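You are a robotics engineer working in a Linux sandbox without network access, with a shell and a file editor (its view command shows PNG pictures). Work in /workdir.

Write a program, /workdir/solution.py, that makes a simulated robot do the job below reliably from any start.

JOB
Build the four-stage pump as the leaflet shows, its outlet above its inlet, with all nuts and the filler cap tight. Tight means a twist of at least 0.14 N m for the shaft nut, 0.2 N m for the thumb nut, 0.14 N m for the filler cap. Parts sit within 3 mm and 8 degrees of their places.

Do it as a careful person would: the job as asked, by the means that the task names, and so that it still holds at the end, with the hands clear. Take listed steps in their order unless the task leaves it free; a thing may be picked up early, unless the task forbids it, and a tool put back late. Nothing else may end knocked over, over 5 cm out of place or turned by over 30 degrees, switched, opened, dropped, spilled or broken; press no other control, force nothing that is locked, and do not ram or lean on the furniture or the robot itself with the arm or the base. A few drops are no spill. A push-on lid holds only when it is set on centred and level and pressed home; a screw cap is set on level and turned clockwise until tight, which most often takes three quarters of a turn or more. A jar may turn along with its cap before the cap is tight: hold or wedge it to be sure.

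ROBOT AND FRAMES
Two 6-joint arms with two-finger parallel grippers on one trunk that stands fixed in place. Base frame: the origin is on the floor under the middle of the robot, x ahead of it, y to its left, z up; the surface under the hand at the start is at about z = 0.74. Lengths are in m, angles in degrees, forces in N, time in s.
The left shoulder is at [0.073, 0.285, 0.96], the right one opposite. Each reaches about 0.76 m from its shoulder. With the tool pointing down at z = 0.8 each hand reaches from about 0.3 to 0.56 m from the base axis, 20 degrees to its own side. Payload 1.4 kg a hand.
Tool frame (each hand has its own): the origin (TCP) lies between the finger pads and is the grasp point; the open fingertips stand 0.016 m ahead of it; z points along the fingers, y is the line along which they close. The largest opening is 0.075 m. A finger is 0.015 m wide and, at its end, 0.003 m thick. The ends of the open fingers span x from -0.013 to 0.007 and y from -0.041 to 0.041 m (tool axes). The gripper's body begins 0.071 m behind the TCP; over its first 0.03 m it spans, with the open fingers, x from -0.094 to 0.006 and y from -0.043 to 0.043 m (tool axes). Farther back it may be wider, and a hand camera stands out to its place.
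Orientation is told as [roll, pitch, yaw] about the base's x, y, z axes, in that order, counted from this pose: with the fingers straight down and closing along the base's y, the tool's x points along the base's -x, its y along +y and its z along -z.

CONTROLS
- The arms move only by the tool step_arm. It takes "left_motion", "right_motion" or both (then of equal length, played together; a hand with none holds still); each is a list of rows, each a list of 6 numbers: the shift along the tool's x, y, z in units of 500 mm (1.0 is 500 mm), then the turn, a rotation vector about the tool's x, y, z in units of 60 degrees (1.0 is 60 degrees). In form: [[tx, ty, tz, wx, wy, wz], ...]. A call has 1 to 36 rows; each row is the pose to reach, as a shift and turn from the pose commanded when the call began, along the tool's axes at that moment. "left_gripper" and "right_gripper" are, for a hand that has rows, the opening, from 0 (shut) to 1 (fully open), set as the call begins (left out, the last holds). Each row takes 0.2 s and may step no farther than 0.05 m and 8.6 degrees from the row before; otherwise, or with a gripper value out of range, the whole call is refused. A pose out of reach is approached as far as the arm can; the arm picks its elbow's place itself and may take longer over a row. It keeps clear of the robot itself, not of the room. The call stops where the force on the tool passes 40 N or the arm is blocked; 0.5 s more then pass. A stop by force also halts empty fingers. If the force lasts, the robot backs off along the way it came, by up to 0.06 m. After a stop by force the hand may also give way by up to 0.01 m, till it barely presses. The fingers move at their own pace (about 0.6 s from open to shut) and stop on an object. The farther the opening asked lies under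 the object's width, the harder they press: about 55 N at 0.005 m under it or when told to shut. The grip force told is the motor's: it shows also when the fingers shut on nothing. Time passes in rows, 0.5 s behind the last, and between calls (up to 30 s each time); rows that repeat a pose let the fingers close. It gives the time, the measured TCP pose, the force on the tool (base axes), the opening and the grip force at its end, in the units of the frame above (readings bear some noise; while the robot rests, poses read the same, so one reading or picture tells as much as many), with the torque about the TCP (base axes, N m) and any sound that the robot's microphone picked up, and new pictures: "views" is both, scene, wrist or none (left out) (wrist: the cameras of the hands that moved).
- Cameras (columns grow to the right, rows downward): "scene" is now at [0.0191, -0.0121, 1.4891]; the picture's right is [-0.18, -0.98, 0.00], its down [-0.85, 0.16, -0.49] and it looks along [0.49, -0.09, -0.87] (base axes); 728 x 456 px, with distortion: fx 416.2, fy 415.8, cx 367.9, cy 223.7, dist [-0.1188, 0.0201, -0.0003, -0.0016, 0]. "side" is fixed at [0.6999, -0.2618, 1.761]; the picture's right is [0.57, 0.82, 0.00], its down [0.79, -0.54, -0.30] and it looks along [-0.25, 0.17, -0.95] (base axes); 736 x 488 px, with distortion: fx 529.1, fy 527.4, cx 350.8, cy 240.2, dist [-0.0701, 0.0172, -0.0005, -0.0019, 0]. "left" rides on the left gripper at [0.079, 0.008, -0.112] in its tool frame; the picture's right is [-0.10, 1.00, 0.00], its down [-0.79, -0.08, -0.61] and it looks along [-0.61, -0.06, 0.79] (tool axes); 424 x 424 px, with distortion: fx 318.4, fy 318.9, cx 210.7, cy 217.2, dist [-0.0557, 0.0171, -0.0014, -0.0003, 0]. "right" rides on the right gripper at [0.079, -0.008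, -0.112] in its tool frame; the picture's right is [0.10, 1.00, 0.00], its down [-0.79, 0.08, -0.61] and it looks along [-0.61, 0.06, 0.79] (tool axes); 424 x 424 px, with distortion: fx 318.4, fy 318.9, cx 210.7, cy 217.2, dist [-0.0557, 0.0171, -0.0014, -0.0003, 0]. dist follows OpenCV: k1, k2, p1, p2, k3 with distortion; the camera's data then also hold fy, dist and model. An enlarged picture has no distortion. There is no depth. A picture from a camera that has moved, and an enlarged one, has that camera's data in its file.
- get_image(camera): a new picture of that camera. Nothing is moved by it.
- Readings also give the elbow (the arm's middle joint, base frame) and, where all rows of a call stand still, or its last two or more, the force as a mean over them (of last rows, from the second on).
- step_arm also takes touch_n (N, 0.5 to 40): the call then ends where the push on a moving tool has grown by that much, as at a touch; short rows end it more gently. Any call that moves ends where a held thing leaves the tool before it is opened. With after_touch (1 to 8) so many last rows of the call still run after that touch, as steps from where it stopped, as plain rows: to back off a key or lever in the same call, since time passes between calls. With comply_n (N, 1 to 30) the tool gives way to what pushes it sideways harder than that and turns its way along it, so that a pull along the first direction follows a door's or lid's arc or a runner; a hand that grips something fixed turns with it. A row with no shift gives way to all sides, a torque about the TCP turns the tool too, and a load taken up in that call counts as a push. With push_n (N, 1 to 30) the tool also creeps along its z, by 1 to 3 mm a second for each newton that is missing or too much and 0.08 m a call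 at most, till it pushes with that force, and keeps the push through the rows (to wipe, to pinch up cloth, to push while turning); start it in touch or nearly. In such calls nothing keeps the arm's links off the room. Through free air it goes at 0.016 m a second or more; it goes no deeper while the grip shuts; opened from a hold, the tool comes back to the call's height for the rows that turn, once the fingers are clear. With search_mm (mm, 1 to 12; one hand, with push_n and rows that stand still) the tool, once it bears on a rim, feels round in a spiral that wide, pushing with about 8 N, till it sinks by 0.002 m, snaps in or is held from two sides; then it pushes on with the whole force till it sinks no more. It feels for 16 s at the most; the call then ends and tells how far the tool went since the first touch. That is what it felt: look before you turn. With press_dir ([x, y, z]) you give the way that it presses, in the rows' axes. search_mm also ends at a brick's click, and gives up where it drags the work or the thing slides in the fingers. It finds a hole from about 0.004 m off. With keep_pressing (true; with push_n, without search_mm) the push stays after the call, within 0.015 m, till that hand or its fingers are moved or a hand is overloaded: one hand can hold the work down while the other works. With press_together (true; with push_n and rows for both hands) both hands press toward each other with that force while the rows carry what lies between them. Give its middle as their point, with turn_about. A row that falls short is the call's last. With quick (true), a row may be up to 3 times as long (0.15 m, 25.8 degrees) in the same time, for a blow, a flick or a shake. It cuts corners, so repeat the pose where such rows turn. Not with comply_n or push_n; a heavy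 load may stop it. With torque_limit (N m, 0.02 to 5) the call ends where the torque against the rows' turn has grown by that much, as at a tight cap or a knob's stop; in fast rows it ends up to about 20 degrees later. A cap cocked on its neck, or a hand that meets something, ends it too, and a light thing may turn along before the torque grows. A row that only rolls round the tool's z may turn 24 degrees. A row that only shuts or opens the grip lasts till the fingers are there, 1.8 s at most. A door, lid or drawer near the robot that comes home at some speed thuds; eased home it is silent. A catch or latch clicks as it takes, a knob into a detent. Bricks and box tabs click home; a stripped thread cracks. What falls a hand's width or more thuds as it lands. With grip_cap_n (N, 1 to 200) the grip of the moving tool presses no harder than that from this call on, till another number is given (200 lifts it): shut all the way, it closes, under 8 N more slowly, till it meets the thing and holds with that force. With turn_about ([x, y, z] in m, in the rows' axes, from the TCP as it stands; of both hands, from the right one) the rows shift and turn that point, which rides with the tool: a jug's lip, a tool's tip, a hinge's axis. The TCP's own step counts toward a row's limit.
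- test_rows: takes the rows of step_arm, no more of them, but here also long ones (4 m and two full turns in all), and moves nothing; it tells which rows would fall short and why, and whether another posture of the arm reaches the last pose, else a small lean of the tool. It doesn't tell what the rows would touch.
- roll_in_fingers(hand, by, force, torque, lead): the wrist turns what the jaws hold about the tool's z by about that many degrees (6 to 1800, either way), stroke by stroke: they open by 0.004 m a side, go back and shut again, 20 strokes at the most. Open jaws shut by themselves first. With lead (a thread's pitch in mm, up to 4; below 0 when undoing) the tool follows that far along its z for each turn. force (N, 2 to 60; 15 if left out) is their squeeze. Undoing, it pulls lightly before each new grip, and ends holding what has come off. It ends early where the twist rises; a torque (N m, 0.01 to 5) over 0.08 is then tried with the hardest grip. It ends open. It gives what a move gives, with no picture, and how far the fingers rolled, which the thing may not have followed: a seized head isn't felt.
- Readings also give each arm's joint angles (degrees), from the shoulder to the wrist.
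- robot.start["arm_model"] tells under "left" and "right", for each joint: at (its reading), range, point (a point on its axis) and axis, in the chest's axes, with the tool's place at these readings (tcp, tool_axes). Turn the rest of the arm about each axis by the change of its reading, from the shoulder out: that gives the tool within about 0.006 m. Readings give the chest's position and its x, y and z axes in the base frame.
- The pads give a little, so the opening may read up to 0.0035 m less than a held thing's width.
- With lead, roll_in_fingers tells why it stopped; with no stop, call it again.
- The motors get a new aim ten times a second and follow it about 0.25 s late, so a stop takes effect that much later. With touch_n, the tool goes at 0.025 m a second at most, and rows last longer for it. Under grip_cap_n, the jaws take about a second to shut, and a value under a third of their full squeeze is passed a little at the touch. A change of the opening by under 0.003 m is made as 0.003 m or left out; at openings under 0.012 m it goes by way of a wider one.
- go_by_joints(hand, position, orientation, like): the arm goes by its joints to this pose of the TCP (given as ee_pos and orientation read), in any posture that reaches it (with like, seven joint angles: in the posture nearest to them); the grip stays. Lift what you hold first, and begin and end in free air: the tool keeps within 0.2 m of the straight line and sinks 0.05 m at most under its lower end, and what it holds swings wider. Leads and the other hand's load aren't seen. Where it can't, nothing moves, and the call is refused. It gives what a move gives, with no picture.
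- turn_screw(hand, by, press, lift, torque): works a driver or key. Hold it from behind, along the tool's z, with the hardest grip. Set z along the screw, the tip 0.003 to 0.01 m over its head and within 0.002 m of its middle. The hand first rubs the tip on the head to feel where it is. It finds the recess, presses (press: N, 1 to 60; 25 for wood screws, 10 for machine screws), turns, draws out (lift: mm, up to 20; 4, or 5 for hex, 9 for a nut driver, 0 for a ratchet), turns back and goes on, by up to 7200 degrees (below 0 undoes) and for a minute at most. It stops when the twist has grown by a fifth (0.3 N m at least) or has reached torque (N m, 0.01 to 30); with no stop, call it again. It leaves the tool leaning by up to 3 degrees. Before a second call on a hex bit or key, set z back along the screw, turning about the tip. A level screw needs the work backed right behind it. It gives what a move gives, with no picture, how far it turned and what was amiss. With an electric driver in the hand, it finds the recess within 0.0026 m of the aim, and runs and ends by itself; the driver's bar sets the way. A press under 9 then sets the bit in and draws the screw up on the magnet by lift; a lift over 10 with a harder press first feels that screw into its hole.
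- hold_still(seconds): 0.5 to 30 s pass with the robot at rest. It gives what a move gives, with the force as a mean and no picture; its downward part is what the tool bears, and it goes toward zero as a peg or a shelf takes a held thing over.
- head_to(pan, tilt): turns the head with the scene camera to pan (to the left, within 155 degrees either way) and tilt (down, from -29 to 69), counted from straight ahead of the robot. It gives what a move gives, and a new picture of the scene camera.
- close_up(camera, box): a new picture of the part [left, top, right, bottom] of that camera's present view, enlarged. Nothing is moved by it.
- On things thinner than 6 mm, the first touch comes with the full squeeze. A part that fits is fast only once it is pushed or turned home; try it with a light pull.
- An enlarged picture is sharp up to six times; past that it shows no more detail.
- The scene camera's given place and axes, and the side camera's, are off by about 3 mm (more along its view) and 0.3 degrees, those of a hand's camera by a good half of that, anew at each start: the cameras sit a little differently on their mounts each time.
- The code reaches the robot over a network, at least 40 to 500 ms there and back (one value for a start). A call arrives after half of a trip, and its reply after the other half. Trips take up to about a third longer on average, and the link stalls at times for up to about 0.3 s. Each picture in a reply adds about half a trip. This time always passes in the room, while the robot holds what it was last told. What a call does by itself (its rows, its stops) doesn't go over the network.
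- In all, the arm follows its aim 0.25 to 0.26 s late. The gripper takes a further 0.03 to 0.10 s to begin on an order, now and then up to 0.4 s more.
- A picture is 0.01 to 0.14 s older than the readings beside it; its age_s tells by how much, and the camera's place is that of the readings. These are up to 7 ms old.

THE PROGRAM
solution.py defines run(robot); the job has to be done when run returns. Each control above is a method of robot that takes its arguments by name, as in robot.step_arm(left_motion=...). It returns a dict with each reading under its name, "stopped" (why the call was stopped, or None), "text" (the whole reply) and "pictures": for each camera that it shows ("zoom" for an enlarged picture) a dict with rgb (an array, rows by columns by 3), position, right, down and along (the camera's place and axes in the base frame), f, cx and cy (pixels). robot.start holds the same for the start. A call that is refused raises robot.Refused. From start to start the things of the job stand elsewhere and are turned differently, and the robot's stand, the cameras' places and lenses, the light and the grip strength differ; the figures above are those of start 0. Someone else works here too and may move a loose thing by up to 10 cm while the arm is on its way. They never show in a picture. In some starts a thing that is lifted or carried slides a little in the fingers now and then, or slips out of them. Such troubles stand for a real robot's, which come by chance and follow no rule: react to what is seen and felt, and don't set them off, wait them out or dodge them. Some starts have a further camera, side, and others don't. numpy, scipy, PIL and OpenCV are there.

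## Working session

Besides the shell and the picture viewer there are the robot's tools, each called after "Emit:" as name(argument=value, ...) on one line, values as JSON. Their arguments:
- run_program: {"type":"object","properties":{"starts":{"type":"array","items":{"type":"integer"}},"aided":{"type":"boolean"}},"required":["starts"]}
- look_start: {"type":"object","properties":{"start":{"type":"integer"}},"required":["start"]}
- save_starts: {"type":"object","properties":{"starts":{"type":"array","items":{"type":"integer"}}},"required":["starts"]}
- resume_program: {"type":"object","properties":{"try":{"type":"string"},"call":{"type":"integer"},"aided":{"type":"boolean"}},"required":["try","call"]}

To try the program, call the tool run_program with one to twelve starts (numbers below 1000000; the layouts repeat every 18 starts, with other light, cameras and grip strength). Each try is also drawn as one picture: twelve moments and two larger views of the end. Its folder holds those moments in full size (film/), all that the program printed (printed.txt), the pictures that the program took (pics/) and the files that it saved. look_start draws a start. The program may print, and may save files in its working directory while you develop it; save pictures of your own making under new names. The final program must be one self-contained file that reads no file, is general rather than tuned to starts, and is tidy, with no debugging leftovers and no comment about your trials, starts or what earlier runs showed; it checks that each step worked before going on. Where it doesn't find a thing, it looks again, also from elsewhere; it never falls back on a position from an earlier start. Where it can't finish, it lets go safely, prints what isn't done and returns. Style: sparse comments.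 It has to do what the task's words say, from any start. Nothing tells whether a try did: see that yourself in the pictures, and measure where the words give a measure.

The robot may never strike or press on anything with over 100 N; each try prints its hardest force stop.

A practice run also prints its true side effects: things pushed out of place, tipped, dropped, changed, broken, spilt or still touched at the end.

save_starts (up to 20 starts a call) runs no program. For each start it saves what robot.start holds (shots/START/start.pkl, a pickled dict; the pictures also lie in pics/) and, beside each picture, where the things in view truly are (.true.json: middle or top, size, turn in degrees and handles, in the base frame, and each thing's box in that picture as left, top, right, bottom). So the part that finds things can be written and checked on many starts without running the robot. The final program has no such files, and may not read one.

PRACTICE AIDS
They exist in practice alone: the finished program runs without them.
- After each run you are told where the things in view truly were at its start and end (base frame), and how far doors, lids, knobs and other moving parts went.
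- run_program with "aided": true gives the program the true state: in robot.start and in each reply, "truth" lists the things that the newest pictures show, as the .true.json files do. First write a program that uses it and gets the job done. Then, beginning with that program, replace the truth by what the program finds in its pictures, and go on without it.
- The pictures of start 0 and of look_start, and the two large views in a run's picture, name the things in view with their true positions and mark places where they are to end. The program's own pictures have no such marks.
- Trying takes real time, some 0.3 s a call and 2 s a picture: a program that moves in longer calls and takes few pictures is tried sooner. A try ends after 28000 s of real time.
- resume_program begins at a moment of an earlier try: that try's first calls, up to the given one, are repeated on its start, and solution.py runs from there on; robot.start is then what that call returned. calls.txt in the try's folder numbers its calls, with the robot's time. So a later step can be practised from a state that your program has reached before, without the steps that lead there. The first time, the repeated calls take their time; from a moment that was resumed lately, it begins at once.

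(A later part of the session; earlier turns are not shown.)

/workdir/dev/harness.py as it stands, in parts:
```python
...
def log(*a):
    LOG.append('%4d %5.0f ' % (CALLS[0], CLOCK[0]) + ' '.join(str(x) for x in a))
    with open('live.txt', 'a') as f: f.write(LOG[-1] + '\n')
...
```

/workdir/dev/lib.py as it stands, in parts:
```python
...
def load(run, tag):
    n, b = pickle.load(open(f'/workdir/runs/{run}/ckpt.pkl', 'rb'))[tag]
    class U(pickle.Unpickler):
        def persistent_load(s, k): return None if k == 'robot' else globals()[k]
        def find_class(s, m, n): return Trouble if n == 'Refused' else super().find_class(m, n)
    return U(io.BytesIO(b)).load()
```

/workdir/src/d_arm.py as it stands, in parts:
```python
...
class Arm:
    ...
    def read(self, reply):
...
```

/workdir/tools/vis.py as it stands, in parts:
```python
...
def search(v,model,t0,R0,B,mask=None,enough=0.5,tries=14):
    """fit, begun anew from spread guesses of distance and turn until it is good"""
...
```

```bash
cd /workdir; sed -n 250,610p src/h_job.py
```

```text
    def pull_nearer(self, part):
        """Hooks the shut fingertips into the bore of a part that is too far to grip, and draws it in."""
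        arm = self.nearest_arm(part.t)
        heading = bearing(part.t - arm.link.base)

        def hook(lean):
            return grasp_pose(part.name, part.t + (part.size.height - 0.003 - part.size.tips) * UP, heading, lean)

        leans = np.arange(30, 64.0)
        cost = self.bench.strain(arm, *hook(leans), 0.0, part)
        if not np.isfinite(cost.min()):
            raise Trouble("the %s is out of reach" % part.name)
        p, R = hook(leans[cost.argmin()])
        self.go(arm, arm.nearest(p + 0.025 * UP, R), grip=0.075)
        self.sight(arm, part, self.sight(arm, part))
        p, R = hook(leans[cost.argmin()])
        ways = -np.linspace(0.01, 0.05, 5)[:, None, None] * toward(heading + np.array([0, -25, 25, -50, 50]))
        room = gaps(part.t + ways, part.size.radius, self.bench.blocks(part) + self.bench.tray).min(0)
        way = ways[-1, room.clip(max=0.015).argmax()]
        arm.grip(0.0)
        arm.straight(p + 0.01 * UP, R, speed=0.04)
        arm.settle(p + 0.008 * UP, R, within=0.001)
        arm.straight(p - 0.001 * UP, R, speed=0.02)
        log("hooked", leans[cost.argmin()], (arm.pose()[0] - p) * 1e3, arm.force)
        arm.straight(p + way - 0.001 * UP, R, speed=0.03)
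        log("pulled", (arm.pose()[0] - p - way) * 1e3, arm.force)
        arm.straight(p + way + 0.03 * UP, R, speed=0.06)
        self.bench.loose.remove(part)
        self.bench.loose.append(Part(part.name, part.t + way, part.R))

    def fetch(self, place):
        """Takes a part in a grip that suits its place, setting it down on the way if need be."""
        for _ in range(4):
            self.planner.last = plan = self.planner.best(place, self.find(place.name))
            if not np.isfinite(plan.cost):
                self.pull_nearer(plan.part)
                continue
            cov = self.hover(plan)
            self.planner.last = plan = self.planner.refined(plan, place)
            log("plan", place.name, plan.arm.hand, {k: np.round(v, 3).tolist() for k, v in vars(plan).items() if k not in ("arm", "part", "cell", "turn") and v is not None})
            if np.isfinite(plan.cost):
                self.pick(plan, cov)
                if plan.spot is None:
                    return plan
                self.set_down(plan.arm, plan.spot, plan.place)
        raise Trouble("there is no good grip on the %s" % place.name)

    # ------------------------------------------------------------ putting parts on

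    def tilt_for(self, arm, place, heading):
        """How far to tip a diffuser back, so that the fingers' roots pass the rods."""
        tilts = np.arange(5.0) if place.name == "diffuser" else np.zeros(1)
        poses = [self.carrying(arm, self.bench.at(place.y, place.rest + 0.003), heading, tilt=tilt) for tilt in tilts]
        gap = self.bench.clearance(arm, *map(np.array, zip(*poses)), arm.width + 0.002)
        return tilts[gap.clip(max=0.003).argmax()]

    def line_up(self, arm, place, heading):
        """Brings the held part right over its post; gives the tool's pose for each height, turn and spot."""
        pump, tilt = Fit(self.bench.t, self.bench.R), 0.0

        def pose_at(z, turn=0.0, spot=SPOTS[0]):
            yaw = None if place.yaw is None else bearing(pump.R[:, 0]) + place.yaw + turn
            t = pump.t + pump.R @ [0, place.y, z] + spot @ toward([heading, heading + 90])
            return self.carrying(arm, t, heading + turn, yaw, tilt)

        self.go(arm, arm.angles(*pose_at(place.entry + HOVER)))
        for _ in range(3):
            if not self.see_held(arm):
                raise Trouble("the %s has slid in the fingers" % place.name)
            _, pump = self.see_pump(arm, place.entry - 0.02)
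            tilt = self.tilt_for(arm, place, heading)
            log("tilt", tilt)
            goal = pose_at(place.entry + 0.005)
            if np.linalg.norm((arm.pose()[0] - goal[0]) * LOOSE_HEIGHT) < 0.0011:
                break
            arm.straight(*goal, speed=0.03)
            miss = arm.settle(*goal, weights=LOOSE_HEIGHT)
            log("lined up %.1f" % (miss * 1e3))
        return pose_at

    def wiggle(self, arm, pose_at, z, radius, twist):
        """Rubs round in a circle while bearing lightly down."""
        arm.straight(*pose_at(z), speed=0.02, press=1.3)
        path = []
        for angle in np.arange(30, 721, 30):
            size = min(1, angle / 120, (720 - angle) / 120)
            p, R = pose_at(z, twist * size * np.sin(angle * DEG / 2))
            path.append(arm.angles(p + radius * size * toward(angle), R))
        arm.follow(path, speed=0.01, spin=12, press=1.3)

    def lower(self, arm, place, pose_at, goal):
        """Lowers the held part along its post, easing it past what it catches on; gives the height and spot reached."""
        def height():
            return goal + arm.pose()[0][2] - pose_at(goal)[0][2]

        marks = np.r_[place.entry - np.array([0.003, 0.01, 0.018, 0.026, 0.045]), place.seat + np.array([0.02, 0.01])]
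        last = goal - (0.002 if goal < place.rest + 0.001 else 0)
        spot = SPOTS[0]
        for z in sorted(marks[(marks > goal + 0.003) & (marks < place.entry)], reverse=True) + [last]:
            arm.straight(*pose_at(z, spot=spot), speed=0.03)
            log("lower %.1f" % (z * 1e3), (arm.pose()[0] - pose_at(z)[0]) * 1e3, arm.force)
            for k in range(len(SPOTS) + 2):
                stuck = height()
                if stuck < max(z, goal) + 0.0025:
                    break
                if k in (1, 6):
                    spot = SPOTS[0]
                    self.wiggle(arm, pose_at, stuck, 0.0017 + 0.0003 * k, (3 + k) * (place.name == "impeller"))
                elif k:
                    spot = SPOTS[k - 1 - (k > 6)]
                    arm.straight(*pose_at(stuck + 0.004, spot=spot), speed=0.03)
                    arm.settle(*pose_at(stuck + 0.004, spot=spot), tries=2, weights=LOOSE_HEIGHT)
                arm.straight(*pose_at(min(z, max(z - 0.003, stuck - 0.006)), spot=spot), speed=0.03)
                log("wiggled" if k in (1, 6) else "hopped" if k else "pushed", (arm.pose()[0] - pose_at(z)[0]) * 1e3, arm.force)
            if height() > max(z, goal) + 0.0025:
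                break
        return height(), spot

    def put_on(self, place):
        self.left_at = None
        plan = self.fetch(place)
        arm = plan.arm
        for _ in range(3):
            pose_at = self.line_up(arm, place, plan.place)
            z, spot = self.lower(arm, place, pose_at, plan.lowest)
            if z < max(place.entry - (0.025 if place.name == "diffuser" else 0.004), plan.lowest + 0.0025):
                break
            arm.straight(*pose_at(place.entry + HOVER), speed=0.04)
        else:
            raise Trouble("the %s does not go onto its post" % place.name)
        if place.torque:
            free = self.planner.turning_room(arm, place, plan.lean)[:plan.cell[1]][::-1]
            turn = min(90, 5 * np.argmin(np.r_[free, False]))
            log("first turn", turn, "z %.1f" % (z * 1e3))
            arm.follow([arm.angles(*pose_at(z - 0.0015, -a, spot)) for a in np.linspace(0, turn, 10)[1:]], spin=30, torque_limit=place.torque)
        self.left_at = z
        self.let_go(arm, KINDS[place.name].release)
        return arm

    def inspect(self, arm, place):
        """Height of a part on its post, seen from the front; None if it is not there."""
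        heights = np.arange(place.seat, place.entry, 0.005)
        for turn, distance in ((0, 0.2), (25 * arm.side, 0.22)):
            self.view_from(arm, self.bench.at(place.y, place.seat + 0.02), distance, turn, 30)
            for guesses in (heights[:3], heights[3:]):
                z = self.see_on_post(arm, place, guesses)[1] if len(guesses) else None
                if z is not None:
                    return z
        return None

    def press_home(self, arm, place, z, radius):
        """Bears on a hanging part on both sides of its post and rubs it down."""
        size, bench = KINDS[place.name], self.bench
        width, top = {"diffuser": (0.03, size.height), "impeller": (0.022, 0.009), "head": (0.036, HEAD.top * MM)}.get(
            place.name, (0.013, size.height))
        headings, leans = self.planner.headings, np.arange(20, 66, 2.5)[:, None]

        def bearing_on(pump, z, heading, lean):
            R = leaning(heading, lean)
            return pump.t + pump.R @ [0, place.y, z + top] - R @ CORNER, R

        cost = sum(bench.strain(arm, *bearing_on(bench, height, headings, leans), width, least=-0.002) for height in (z, place.seat))
        i, k = np.unravel_index((cost + (HEADINGS / 30) ** 2 + leans / 40).argmin(), cost.shape)
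        if not np.isfinite(cost[i, k]):
            raise Trouble("the %s hangs out of reach" % place.name)
        self.go(arm, arm.angles(*bearing_on(bench, z + 0.012, headings[k], leans[i, 0])), grip=width + 0.012)
        _, pump = self.see_pump(arm, z + 0.04)

        def pose_at(z, turn=0.0):
            return bearing_on(pump, z, headings[k] + turn, leans[i, 0])

        arm.settle(*pose_at(z + 0.004), within=0.001)
        arm.grip(width)
        self.wiggle(arm, pose_at, z, radius, 10 * (place.name == "impeller"))
        arm.straight(*pose_at(max(place.seat - 0.002, z - 0.008)), speed=0.02)
        arm.straight(*pose_at(z + 0.01), speed=0.05, grip=width + 0.012)

    def tighten(self, at_hand, place, z, until=None, firm=False):
        """Turns a nut down stroke by stroke, until two strokes in a row stop at its torque; firm adds a harder one."""
        size, bench = KINDS[place.name], self.bench
        arm, lean, first, last = self.planner.strokes(place, at_hand)
        log("strokes", arm.hand, lean, first, last)
        for other in self.arms:
            if other is not arm:
                self.park(other)
        headings = np.linspace(last, first, 3)
        posts = np.tile(bench.at(place.y, place.seat), (3, 1))

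        def pose_at(z, heading):
            post = [np.interp(heading, headings, axis) for axis in posts.T]
            return grasp_pose(place.name, post + (z - place.seat) * UP, heading, lean)

        def swing(z, start, end, **options):
            return arm.follow([arm.angles(*pose_at(z, a)) for a in np.linspace(start, end, 16)[1:]], **options)

        for k, heading in enumerate(headings):
            if k:
                swing(z + 0.02, headings[k - 1], heading)
            else:
                self.go(arm, arm.nearest(*pose_at(z + 0.02, heading)), grip=size.opening)
            if np.linalg.norm(arm.pose()[0] - pose_at(z + 0.02, heading)[0]) > 0.012:
                raise Trouble("the hand does not get over the %s" % place.name)
            _, pump = self.see_pump(arm, min(z, 0.17))
            posts[k] = pump.t + pump.R @ [0, place.y, place.seat]
        arm.straight(*pose_at(z, first), speed=0.04)

        stops, turned, unseen, sightings = 0, 0.0, np.inf, []
        while turned < 720 + 1.5 * 360 * (place.rest - place.seat) / PITCH:
            if unseen > 500 or until and z < until + 0.001:
                pump, seen = self.see_on_post(arm, place, [z])
                posts[2], unseen = (posts[2] + pump.t + pump.R @ [0, place.y, place.seat]) / 2, 0.0
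                if seen:
                    earlier = min([height for when, height in sightings if turned - when > 1000], default=np.inf)
                    if seen > earlier - 0.001:
                        # The nut no longer sinks, so the fingers are slipping round it.
                        log("STALLED", seen)
                        return arm, max(seen, earlier) < place.seat + 0.0013
                    sightings.append((turned, seen))
                    z = max(seen, z - 0.001)
            end = last if until is None else max(last, first - (z - until) / PITCH * 360)
            if end > first - 15:
                break
            arm.grip(size.squeeze)
            if not arm.holds(size):
                raise Trouble("the fingers missed the %s" % place.name)
            free = swing(z - 0.002, first, end, spin=40 if z > place.seat + 0.0012 else 25, torque_limit=place.torque)
            heading = bearing(-arm.pose()[1][:, 0])
            log("stroke z %.1f" % (z * 1e3), "to %.0f" % heading, free, (arm.pose()[0] - pose_at(z, heading)[0]) * 1e3, arm.force, arm.torque, arm.width)
            turned, unseen = turned + first - heading, unseen + first - heading
            z = max(z - (first - heading) / 360 * PITCH, place.seat)
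            arm.grip(size.opening)
            stops = 0 if free else stops + 1
            if stops > 1 and first - heading < 30 or stops > 4 or end > last:
                break
            swing(z, heading, first, spin=42)
        if firm and stops > 1:
            swing(z, heading, first, spin=42)
            arm.grip(size.squeeze)
            free = swing(z - 0.002, first, first - 30, spin=20, torque_limit=1.5 * place.torque)
            log("firm", free, "%.0f" % (first - bearing(-arm.pose()[1][:, 0])), arm.force, arm.torque, arm.width)
            arm.grip(size.opening)
        return arm, stops > 1 or until is not None

    # ------------------------------------------------------------ the whole job

    def prepare(self):
        for arm in self.arms:
            arm.jump(arm.home)
        self.bench = find_pump(self.head)
        self.planner = Planner(self.bench, self.arms)
        Survey(self.bench, self.head)
        for arm in self.arms:
            self.calibrate(arm)
            self.park(arm)

    def recover(self):
        for arm in self.arms:
            if arm.held:
                self.put_aside(arm)
            arm.grip(min(arm.width + 0.012, 0.075))
            self.park(arm)

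    def seat(self, arm, place):
        """Sees to it that the part is all the way down its post; gives its height."""
        for radius in (0.002, 0.003, 0.004, 0.005, 0.003):
            z = self.inspect(arm, place)
            if z is None:
                raise Trouble("the %s is not on its post" % place.name)
            if z < place.rest + (0.0025 if place.torque else 0.0013):
                return z
            self.press_home(arm, place, z, radius)
        raise Trouble("the %s does not go all the way down" % place.name)

    def screw_down(self, arm, place, z):
        """The head would tip under one tight thumb nut, so the first is only run down till the second is tight."""
        until = place.seat + 0.0002 if place is THUMB_NUTS[0] else None
        arm, tight = self.tighten(arm, place, z, until, firm=place not in THUMB_NUTS)
        z = self.inspect(arm, place)
        if not tight or z is None or z > place.seat + 0.0013:
            raise Trouble("the %s is not screwed home" % place.name)
        for nut in THUMB_NUTS if place is THUMB_NUTS[1] else []:
            arm, tight = self.tighten(arm, nut, nut.seat, firm=True)
            if not tight:
                raise Trouble("a thumb nut is not tight")

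    def is_on_post(self, arm, place):
        """Whether a part has got onto this place's post: it is seen there, or was let go there and is missing."""
        unfitted = [later.name for later in STEPS[self.done:]].count(place.name)
        Survey(self.bench, self.head)
        if len(self.bench.parts(place.name)) >= unfitted:
            return False
        if self.inspect(arm, place) is not None:
            return True
        if self.left_at is None:
            return False
        try:
            self.find(place.name, unfitted)
            return False
        except Trouble:
            self.press_home(arm, place, self.left_at, 0.004)
            return True

    def install(self, place):
        arm = self.nearest_arm(self.bench.t)
        self.planner.start_afresh()
        for attempt in range(8):
            try:
                if attempt:
                    self.recover()
                if not (attempt and self.is_on_post(arm, place)):
                    arm = self.put_on(place)
                z = self.seat(arm, place)
                if place.torque:
                    self.screw_down(arm, place, z)
                self.bench.built.append(Part(place.name, self.bench.at(place.y, place.seat), self.bench.R))
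                return
            except self.mishaps as trouble:
                log("TROUBLE", trouble)
                checkpoint("t%d.%d" % (self.done, attempt), self)
                reason = trouble
                self.planner.shun_last()
        raise Trouble(reason)

    def build(self):
        for place in STEPS[self.done:]:
            checkpoint(self.done, self)
            self.install(place)
            self.done += 1

    def withdraw(self):
        """Sets down what is held and takes both hands clear."""
        for _ in range(3):
            with suppress(*self.mishaps):
                return self.recover()
        print("The hands could not be taken clear.")

    def stands_true(self):
        """Whether the pump still stands in its fixture as it did."""
        bench = self.bench
        view = self.head.look(box_points(bench.at(0, 0.09), [0.07, 0.09, 0.11]))
        fit = search_model(view, bench.edges(), bench.t, bench.R, slack(1, 1))
        shift = fit.t + 0.18 * fit.R[:, 2] - bench.at(0, 0.18)
        log("stands", "%.2f" % fit.score, shift * 1e3)
        return fit.score > 0.3 and np.linalg.norm(shift) < 0.005


def run(robot):
    job = Job(robot)
    try:
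        job.prepare()
        job.build()
    except job.mishaps as trouble:
        print("Stopped: %s. Not done: %s." % (trouble, ", ".join(place.name for place in STEPS[job.done:])))
    if job.bench:
        job.withdraw()
        if not job.stands_true():
            print("The pump does not stand true in its fixture.")
```

View /workdir/runs/039_start220/film.png

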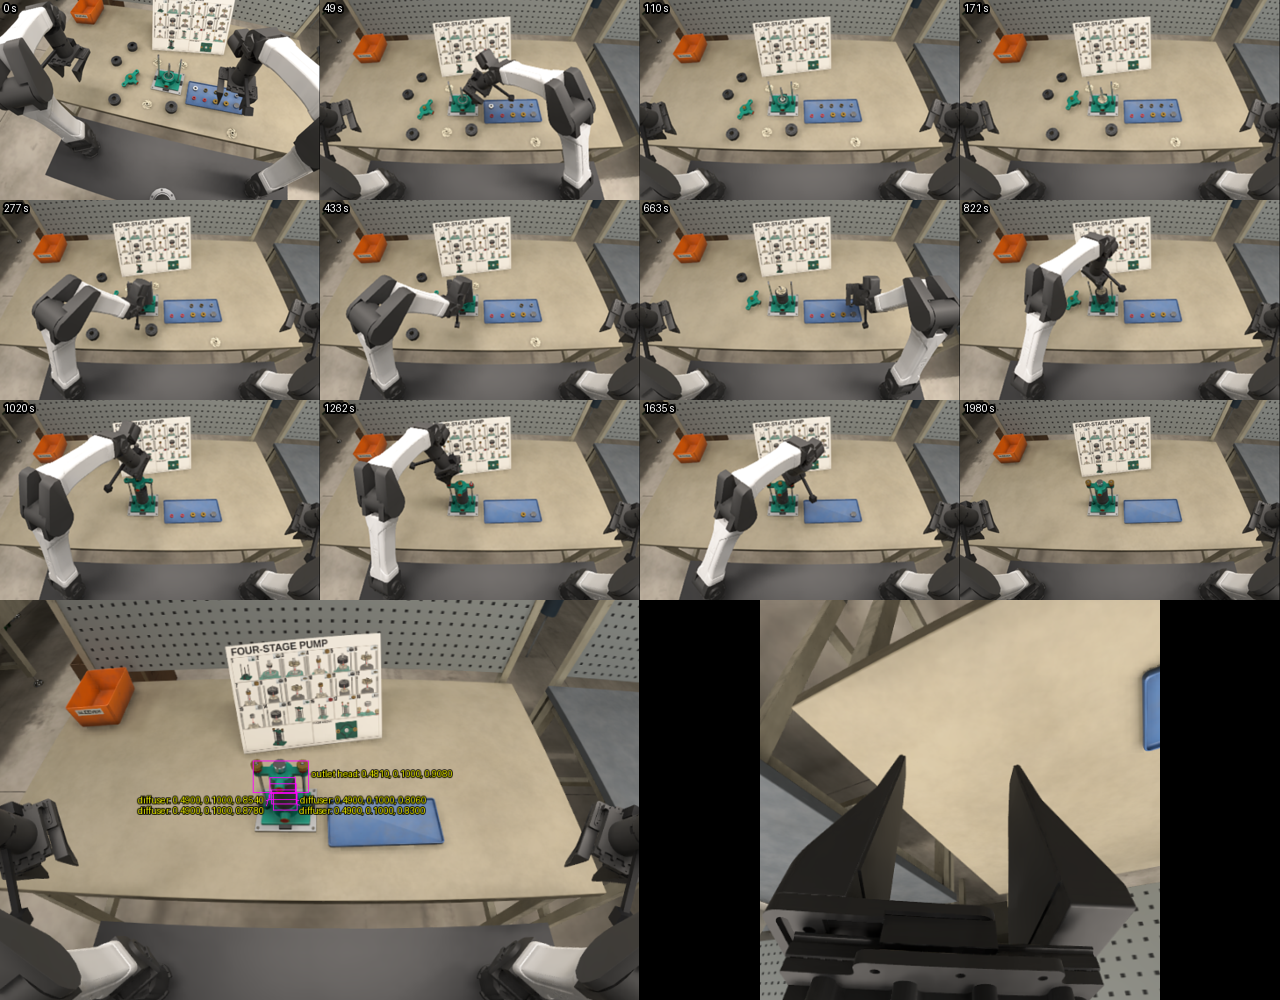

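```bash
cd /workdir; ls runs | tail -15; ls runs/039_start220; awk '$1>=735 && $1<=830' runs/039_start220/log.txt | cut -c1-220
```

```text
036_start214
037_start213
038_start205
039_start218
039_start220
039_start221
039_start222
039_start224
039_start225
039_start226
039_start228
039_start230
039_start231
039_start232
039_start233
calls.txt
ckpt.pkl
film
film.png
kept.pkl
live.txt
log.txt
moves.pkl
pics
printed.txt
raw.pkl
solution.py
 740  1028 lined up 3.1
 741  1028 held head 0.77 [ 0.03 -0.01 -0.09] [-0.1  -0.02 -0.  ]
 742  1028 pump 0.61 [1.57 0.64 1.15] [-0.06  0.11 -0.03]
 742  1028 tilt 0.0
 746  1034 lined up 0.7
 747  1034 held head 0.78 [0.01 0.01 0.  ] [ 0.04  0.04 -0.01]
 748  1034 pump 0.64 [1.64 1.36 0.56] [-0.09  0.12 -0.02]
 748  1034 tilt 0.0
 749  1036 lower 180.0 [ 0.11 -0.15 -2.  ] [ 3.6 -1.6 -0.7]
 750  1037 lower 173.0 [-0.02  0.15  0.26] [ 3.9 -1.4  0.1]
 751  1039 lower 169.0 [-0.15  0.09 -0.42] [ 4.  -1.5 -1.8]
 752  1040 lower 165.1 [-0.58 -0.05 -1.34] [ 0.1 -0.7 -2. ]
 753  1041 lower 159.0 [-0.3  -0.21 -0.69] [ 0.5 -0.1 -1.6]
 754  1043 lower 157.0 [-0.23  0.32 -0.26] [ 2.  -1.  -2.7]
 755  1044 lower 147.0 [ 0.86 -0.49  6.95] [-0.1 -0.6  2.1]
 756  1045 pushed [ 0.32 -1.    7.26] [ 1.5 -0.2  2.9]
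 759  1054 wiggled [-0.19 -0.99  7.06] [-2.2  1.1  0.7]
 763  1060 hopped [0.45 0.75 7.34] [-1.5  0.2  1. ]
 767  1066 hopped [ 0.02 -0.9   7.04] [-5.3  2.2  1.2]
 768  1068 TROUBLE the head slipped out of the fingers
 768  1068 CHECKPOINT t13.0 768
 769  1069 go left spare 2.0 [23.98 23.98 41.85]
 773  1074 identify [0.71 0.24] 13 None 0.42
 774  1074 identify [0.63 0.16] 12 None 0.42
 775  1074 identify [0.84 0.29] 12 None 0.42
 776  1074 identify [0.65 0.14] 12 None 0.42
 777  1074 identify [0.74 0.25] 11 None 0.42
 778  1074 identify [0.79 0.27] 10 None 0.42
 779  1074 identify [0.5  0.19] 10 None 0.42
 780  1074 identify [0.63 0.08] 9 None 0.42
 781  1074 identify [0.65 0.11] 9 None 0.42
 782  1074 identify [0.76 0.26] 8 None 0.42
 783  1074 identify [0.81 0.27] 8 None 0.42
 784  1074 identify [0.49 0.  ] 8 None 0.42
 785  1074 identify [0.88 0.29] 8 None 0.42
 786  1074 identify [0.68 0.23] 7 None 0.42
 786  1074 go left spare 5.7 [30.71 42.38 36.6 ]
 788  1089 pump 0.49 [0.15 0.11 0.94] [ 0.07 -0.01 -0.11]
 789  1089 on post head 0.71 [ -0.09   0.19 148.99] [ 0.   -0.09 -1.11]
 789  1089 go left spare 11.2 [36.21 36.21 36.6 ]
 791  1091 pump 0.49 [-0.05 -0.05  0.89] [ 0.06  0.01 -0.13]
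 792  1091 on post head 0.72 [ -0.12   0.2  149.11] [-0.04 -0.03 -1.17]
 792  1091 CHECKPOINT 14 792
 792  1091 go left spare 5.5 [30.52 36.56 41.85]
 795  1095 identify [0.71 0.24] 13 None 0.42
 796  1095 identify [0.84 0.29] 12 None 0.42
 797  1095 identify [0.74 0.25] 11 None 0.42
 798  1095 identify [0.5  0.19] 8 None 0.42
 799  1095 identify [0.77 0.26] 8 None 0.42
 800  1095 identify [0.79 0.27] 8 None 0.42
 801  1095 identify [0.49 0.  ] 8 None 0.42
 802  1095 identify [0.68 0.23] 7 None 0.42
 803  1095 identify [0.81 0.27] 7 None 0.42
 803  1095 go left spare 16.3 [41.3  41.33 41.3 ]
 805  1105 sight collar 0.82 [-5.23 -2.2   6.87] [-0.25 -0.12 -0.02]
 805  1105 plan collar left {'cost': 2.968, 'lean': 27.5, 'pick': -45.71, 'place': -0.71, 'lowest': 0.173}
 806  1106 go left spare 2.0 [10.86 30.26 10.86]
 808  1108 sight collar 0.87 [-0.24 -0.21  0.04] [-0.49 -0.14 -0.01]
 818  1122 gripped collar miss 0.6 width 16.3 [-0.4  -0.24  0.16] [ 1.4 -1.9  0.6]
 819  1123 go left spare 2.0 [10.   17.85 10.  ]
 821  1127 held collar 0.80 [ 0.31 -0.01  0.11] [ 0.22 -1.   -0.11]
 822  1127 pump 0.71 [1.36 3.31 0.44] [ 0.05 -0.02 -0.  ]
 822  1127 tilt 0.0
 823  1129 lined up 0.5
 824  1129 held collar 0.79 [ 0.02 -0.   -0.03] [ 0.   -0.01 -0.  ]
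 825  1129 pump 0.71 [1.14 3.12 0.2 ] [ 0.02  0.01 -0.06]
 825  1129 tilt 0.0
 826  1130 lower 194.2 [ 1.07 -0.73 -1.06] [2.2 0.  0.4]
 827  1132 lower 193.0 [ 0.89 -0.12  0.38] [ 3.1 -1.5  1.1]
 828  1133 lower 187.2 [ 0.64 -1.75  0.06] [-6.6  3.7 -2.2]
 829  1134 lower 183.0 [ 0.97 -0.13 -1.25] [ 0.9 -1.2  1.1]
 830  1135 lower 179.2 [ 0.73 -0.61  0.73] [-0.2  0.   1. ]
```

```bash
cd /workdir; cat runs/03[0-9]_*/log.txt | grep '>>' | sed 's/^ *[0-9]* *[0-9]* *//' | sed 's/[-0-9.]\+/N/g' | cut -c1-170 | sort | uniq -c | sort -rn | head -30; echo; awk 'length>120' src/*.py | grep -v 'log(\|keep(' | wc -l; python3 -c "import black" ; python3 -c "import pyflakes"; python3 --version; ls shots | wc -l; grep -n 'log(\|keep(\|checkpoint(' src/*.py | cut -c1-110
```

```text
    287 >> step_arm stopped in row N (left hand): the torque grew by the amount asked; the commanded pose is now the measured one stopped in row N (left hand): the torque grew by
     86 >> step_arm stopped in row N (right hand): the torque grew by the amount asked; the commanded pose is now the measured one stopped in row N (right hand): the torque grew 
      6 >> step_arm None right hand out of reach, approached as far as the arm can: row N (row N: the arm would meet the robot's body; short by N m and N degrees)
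      3 >> step_arm None left hand out of reach, approached as far as the arm can: row N (row N: the arm would meet the robot's body; short by N m and N degrees)
      2 >> step_arm None stops so far: N, the hardest at N N
      1 >> step_arm stopped in row N (right hand): the held thing left the tool; the commanded pose is now the measured one stopped in row N (right hand): the held thing left the
      1 >> step_arm stopped in row N (left hand): the held thing left the tool; the commanded pose is now the measured one stopped in row N (left hand): the held thing left the t
      1 >> step_arm stopped in row N (left hand): the force on the tool passed its limit at N N (the readings are from after the stop); the commanded pose is now the measured one

36
Python 3.13.15
18
src/g_survey.py:25:    r, g, b = np.moveaxis(np.log(rgb + 8.0), -1, 0)
src/g_survey.py:137:                log("pump", fit.t * 1e3, rotvec(fit.R) / DEG, fit.score)
src/g_survey.py:196:        log("identify", spot[:2], "%.0f" % (radius * 1e3), best and best.name, "%.2f" % ra
src/g_survey.py:198:            keep("unknown", view, spot=spot)
src/h_job.py:49:        log("go", arm.hand, "spare %.1f" % (spare * 1e3), np.array(least) * 1e3)
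src/h_job.py:87:            log("calib", arm.hand, "%.2f" % fit.score, (fit.t - bench.t) * 1e3)
src/h_job.py:90:        log("fingers", ok, arm.finger_shift * 1e3, arm.errors[:6] / DEG)
src/h_job.py:119:        log("sight", part.name, "%.2f" % fit.score, (fit.t - part.t) * 1e3, rotvec(fit.R) / D
src/h_job.py:120:        keep("sight", view, name=part.name, t=fit.t, Rt=fit.R, score=fit.score)
src/h_job.py:139:        log("held", held.name, "%.2f" % fit.score, (t - held.t) * 1e3, rotvec(axes @ held.R.T
src/h_job.py:140:        keep("held", view, name=held.name, t=fit.t, Rt=fit.R, score=fit.score)
src/h_job.py:156:        log("pump", "%.2f" % fit.score, (fit.t + fit.R[:, 2] * height - bench.at(0, height)) 
src/h_job.py:157:        keep("pump", view, t=fit.t, Rt=fit.R, score=fit.score, built=[(b.name, b.t, b.R) for 
src/h_job.py:177:        log("on post", place.name, "%.2f" % fit.score, t * 1e3, rotvec(fit.R) / DEG)
src/h_job.py:178:        keep("post", view, name=place.name, t=fit.t, Rt=fit.R, score=fit.score)
src/h_job.py:202:        log("gripped", part.name, "miss %.1f" % (miss * 1e3), "width %.1f" % (arm.width * 1e3
src/h_job.py:234:        log("set down", part.name, (part.t - spot) * 1e3, tilt)
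src/h_job.py:274:        log("hooked", leans[cost.argmin()], (arm.pose()[0] - p) * 1e3, arm.force)
src/h_job.py:276:        log("pulled", (arm.pose()[0] - p - way) * 1e3, arm.force)
src/h_job.py:290:            log("plan", place.name, plan.arm.hand, {k: np.round(v, 3).tolist() for k, v in va
src/h_job.py:322:            log("tilt", tilt)
src/h_job.py:328:            log("lined up %.1f" % (miss * 1e3))
src/h_job.py:351:            log("lower %.1f" % (z * 1e3), (arm.pose()[0] - pose_at(z)[0]) * 1e3, arm.force)
src/h_job.py:364:                log("wiggled" if k in (1, 6) else "hopped" if k else "pushed", (arm.pose()[0]
src/h_job.py:384:            log("first turn", turn, "z %.1f" % (z * 1e3))
src/h_job.py:432:        log("strokes", arm.hand, lean, first, last)
src/h_job.py:466:                        log("STALLED", seen)
src/h_job.py:478:            log("stroke z %.1f" % (z * 1e3), "to %.0f" % heading, free, (arm.pose()[0] - pose
src/h_job.py:490:            log("firm", free, "%.0f" % (first - bearing(-arm.pose()[1][:, 0])), arm.force, ar
src/h_job.py:568:                log("TROUBLE", trouble)
src/h_job.py:569:                checkpoint("t%d.%d" % (self.done, attempt), self)
src/h_job.py:576:            checkpoint(self.done, self)
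src/h_job.py:593:        log("stands", "%.2f" % fit.score, shift * 1e3)Traceback (most recent call last):
  File "<string>", line 1, in <module>
    import black
ModuleNotFoundError: No module named 'black'
Traceback (most recent call last):
  File "<string>", line 1, in <module>
    import pyflakes
ModuleNotFoundError: No module named 'pyflakes'
```

```bash
cd /workdir; python3 - <<'E'
import glob,json,collections
z=collections.defaultdict(set)
for f in glob.glob('shots/*/pics/*.true.json')+glob.glob('shots/*/*.true.json'):
    d=json.load(open(f))
    L=d if isinstance(d,list) else d.get('things',d)
    for t in L:
        try: z[t.get('name') or t.get('what')].add(round((t.get('middle') or t.get('top'))[2],3))
        except Exception as e: print(f,t); raise
for k,v in z.items(): print(k,sorted(v))
E
ls shots | tr '\n' ' '
```

```text
shots/3/pics/000_side.true.json {'name': 'shaft seal', 'centre': [0.391, -0.051, 0.749], 'size': [0.024, 0.024, 0.011], 'yaw': -88.0, 'tilt': 0, 'foot_top_z': [0.744, 0.755], 'box': [299, 272, 312, 286]}
0 1 10 11 12 13 14 15 16 17 2 3 4 5 6 7 8 9 Traceback (most recent call last):
  File "<stdin>", line 7, in <module>
TypeError: 'NoneType' object is not subscriptable
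```

```bash
cd /workdir; python3 - <<'E'
import glob,json,collections
z=collections.defaultdict(set)
for f in glob.glob('shots/*/pics/*.true.json'):
    d=json.load(open(f))
    L=d if isinstance(d,list) else d.get('things',d)
    for t in L:
        if 'foot_top_z' in t: z[t['name']].add(tuple(t['foot_top_z']))
for k,v in z.items(): print(k,sorted(v))
E
awk 'length>120 {print FILENAME":"FNR": "$0}' src/*.py | grep -v 'log(\|keep(' | cut -c1-200
```

```text
shaft seal [(0.744, 0.755)]
impeller [(0.74, 0.752)]
shaft sleeve [(0.744, 0.756)]
diffuser [(0.74, 0.768)]
outlet head [(0.74, 0.78)]
rod collar [(0.744, 0.752)]
shaft nut [(0.744, 0.758)]
src/c_models.py:78:     edges = [ring([0, 0, 0], d.disc_r, n=24, middle=front, half=85), ring(d.disc_top * UP, d.disc_r, n=16, middle=front, half=70),
src/c_models.py:103:     edges = [ring([0, 0, 0], d.body_r, GREEN, -1, 20, front, 80), flanks([0, 0], d.body_r, 1, d.shoulder - 1, eye, GREEN, -1, 6),
src/c_models.py:105:              ring(d.neck_top * UP, d.neck_tip, ANY, 0, 14, front + 180, 70), ring(d.boss_top * UP, d.neck_r, GREEN, 1, 10, front, 70),
src/c_models.py:110:         edges += [ring(ear + d.top * UP, d.ear_r, ANY, 0, 22, 90 * s, 115), ring(ear + d.top * UP, d.hole_r, ANY, 0, 14),
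src/c_models.py:142:                                                  ([d.fixture_x, d.fixture_y], d.fixture_low, d.fixture_top, WARM, 1, 16)):
src/c_models.py:150:     for y, low, top in ((0, d.shaft_thread, d.shaft_top), (d.rod_y, d.rod_thread, d.rod_top), (-d.rod_y, d.rod_thread, d.rod_top)):
src/c_models.py:152:         edges += [flanks([0, y], d.thread_r, low + 1, top - 2, eye, n=4), ring([0, y, top], d.tip_r, ANY, 0, 6, facing + 180, 55),
src/c_models.py:157:     edges += [ring(d.ring_low * UP, d.ring_outer, GREEN, 1, 20, front, 73), ring(d.ring_top * UP, d.ring_inner, GREEN, -1, 20, front, 73),
src/c_models.py:158:               ring(d.body_top * UP, d.body_r, ANY, 0, 24, front + 180, 75), flanks([0, 0], d.body_r, 28, d.body_top - 3, eye, n=5),
src/d_arm.py:210:         rows = np.r_[0, np.cumsum(np.maximum(np.linalg.norm(np.diff(p, axis=0), axis=1) / speed, turns / spin) / haste)] / 0.2
src/e_bench.py:63:             r, spots = 0.013, np.vstack([0.016 * toward(np.arange(0, 360, 45)), [[-0.035, 0, 0], [0, 0.05, 0.006], [0, -0.05, 0.006]]]) + 0.013 * UP
src/e_bench.py:88:     beside = np.hypot((np.abs(dx * c + dy * s) - long).clip(min=0), (np.abs(dy * c - dx * s) - wide).clip(min=0)) - rounding
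src/e_bench.py:125:         large = [((part.t - self.t) @ self.R, part_edges(part.name)) for part in self.built if part.name in ("diffuser", "head")]
src/e_bench.py:166:         near = [b for b in blocks if b[6] > low[2] and (low[:2] - 0.08 < b[:2]).all() and (b[:2] < high[:2] + 0.08).all()]
src/e_bench.py:182:             cost[ok] = np.where(gap > least, 3 * np.exp(-margin[ok] / 3) + 6 * np.exp(-np.abs(gap) / 0.005) + stretch, np.inf)
src/f_plan.py:86:                 cost = cost + 2 * np.exp(-((LEANS[..., None] - plan.lean) / 10) ** 2 - ((self.headings[:, None] - plan.pick) / 20) ** 2)
src/f_plan.py:87:         excess = np.zeros(cost.shape[1:]) if turn is None else wrap(HEADINGS - HEADINGS[:, None] - turn, part.size.period)
src/f_plan.py:127:                 first = min((self.pairing(arm, part, picks[arm], there[arm], turn) for arm in self.arms), key=lambda plan: plan.cost)
src/f_plan.py:129:                 total = first.cost + min(self.pairing(arm, part, there[arm], places[arm], rest).cost for arm in self.arms)
src/f_plan.py:169:                 options.append((2 * half * (1 if arm is at_hand else 0.75) - abs(lean - 20), arm, lean, middle + half, middle - half))
src/g_survey.py:60:         self.plain = morphed(self.valid & (np.abs(self.light) < 0.35) & (np.abs(self.blue - self.red) < 0.07), cv2.MORPH_OPEN, 3)
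src/g_survey.py:80:         return self.shade([x, y, (TABLE + top) / 2] + box_points(0, [long, wide, (top - TABLE) / 2]) @ about(2, yaw * DEG).T, grow)
src/g_survey.py:108:         return [[slope * ends.mean() + offset + 0.15, ends.mean(), 0.15, np.ptp(ends) / 2 + 0.005, -np.arctan(slope) / DEG, 0, TABLE + 0.3]]
src/g_survey.py:120:                 covered |= floor & (self.blue - self.red < 0.78 * np.median((self.blue - self.red)[floor & self.bluish]))
src/g_survey.py:148:         self.chart = chart = Chart(camera.look(box_points([0.52, 0, TABLE], [0.36, 0.58, 0]) if points is None else points))
src/g_survey.py:185:             t = chart.view.on_level(chart.view.pixel(spot), TABLE + size.height / 2) * [1, 1, 0] + (TABLE + 0.0035 * bool(in_tray)) * UP
src/g_survey.py:189:             B = widened(doubt @ doubt.T, [3 + 150 * radius + 500 * max(size.radius - radius, 0)] * 2 + [0.3], [0.1, 0.1, 5])
src/h_job.py:32:             return [q] + [lifted for lifted in (arm.nearest(p + shift, R) for shift in shifts) if arm.link.margin(lifted) > 0]
src/h_job.py:65:         extra = np.stack(np.meshgrid([0, -12, 12, -25, 25], [0, 8, 16, 26], [0, 0.03, 0.06, 0.1, 0.15]), -1).reshape(-1, 3)
src/h_job.py:97:         looks = [(self.head, None)] + [(self.head, np.array([x, y, TABLE])) for x in (0.4, 0.68) for y in (0, 0.33, -0.33)]
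src/h_job.py:98:         looks += [(arm, bench.t + [x, y * arm.side, 0]) for x, y in ((0.13, 0.03), (0, 0.16), (-0.12, 0.03)) for arm in self.arms]
src/h_job.py:113:         fit = Fit(part.t, part.R) if cov is None else fit_model(view, edges, part.t, part.R, widened(cov, 0.9, [0.4, 0.4, 1]))
src/h_job.py:137:                 fit = max(fit, search_model(view, part_edges(held.name), p + R @ held.t, R @ held.R, B, 0.45, tries), key=by_score)
src/h_job.py:165:         guesses = [Part(place.name, pump.t + pump.R @ [0, place.y, z], pump.R @ about(2, yaw * DEG)) for z in heights for yaw in yaws]
src/h_job.py:385:             arm.follow([arm.angles(*pose_at(z - 0.0015, -a, spot)) for a in np.linspace(0, turn, 10)[1:]], spin=30, torque_limit=place.torque)
src/h_job.py:412:         cost = sum(bench.strain(arm, *bearing_on(bench, height, headings, leans), width, least=-0.002) for height in (z, place.seat))
```

```bash
cd /workdir; python3 - <<'E'
import glob,re,collections
c=collections.Counter(); low=[]; ff=collections.Counter(); tr=collections.Counter(); n=0
for f in sorted(glob.glob('runs/0[2-3]*/log.txt')):
    L=open(f).read().split('\n')
    cal=collections.defaultdict(list)
    for l in L:
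        m=re.search(r'calib (\w+) (-?[\d.]+)',l)
        if m: cal[m[1]].append(float(m[2]))
        m=re.search(r'fingers (True|False)',l)
        if m: ff[m[1]]+=1
        m=re.search(r'TROUBLE (.*)',l)
        if m: tr[m[1][:60]]+=1
    n+=bool(cal)
    for h,v in cal.items():
        c[sum(x>0.4 for x in v)]+=1; low.append(min(v))
print(n,c,sorted(low)[:8],ff)
for k,v in tr.most_common(): print(v,k)
E
grep -h 'stands' runs/039*/log.txt; grep -l Traceback runs/*/log.txt
```

```text
47 Counter({6: 94}) [0.61, 0.62, 0.62, 0.63, 0.63, 0.63, 0.64, 0.64] Counter({'True': 94})
15 the diffuser is nowhere to be seen
9 the diffuser does not go onto its post
9 the arm was stopped: None
8 the fingers missed the diffuser
8 the fingers missed the shaft nut
8 the fingers missed the thumb nut
7 there is no place to look from
7 there is no room to set the collar down
7 the diffuser does not go all the way down
7 there is no room to set the shaft nut down
6 the impeller is not where it was
5 the collar does not go onto its post
4 the shaft nut does not go onto its post
3 the sleeve is not where it was
2 the thumb nut slipped out of the fingers
2 the diffuser is not on its post
2 the head slipped out of the fingers
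1 the thumb nut does not go onto its post
1 the cap slipped out of the fingers
1 the head is nowhere to be seen
1 the fingers do not get round the diffuser
1 the collar is not where it was
1 the collar has slid in the fingers
1 the shaft nut is not screwed home
1 the impeller has slid in the fingers
1 the cap is not where it was
1182  2069 stands 0.58 [ 1.28 -0.18 -0.81]
1275  1980 stands 0.59 [ 0.45  0.04 -1.54]
1281  2155 stands 0.59 [ 0.8   0.39 -1.41]
1133  2088 stands 0.59 [0.02 0.26 0.41]
1391  2245 stands 0.65 [ 0.97  0.08 -0.26]
1444  2342 stands 0.67 [ 1.45  0.17 -0.59]
1106  1902 stands 0.59 [-0.34 -0.28  1.01]
1112  2170 stands 0.60 [-0.64 -0.37  0.45]
1371  2284 stands 0.62 [ 0.66 -0.12  0.39]
1188  2094 stands 0.63 [ 0.8   0.68 -1.51]
1310  2146 stands 0.60 [ 1.02  0.11 -0.65]
1375  2308 stands 0.62 [ 0.7  -0.08  0.54]
runs/014_start0/log.txt
runs/015_start0/log.txt
runs/016_start0/log.txt
```

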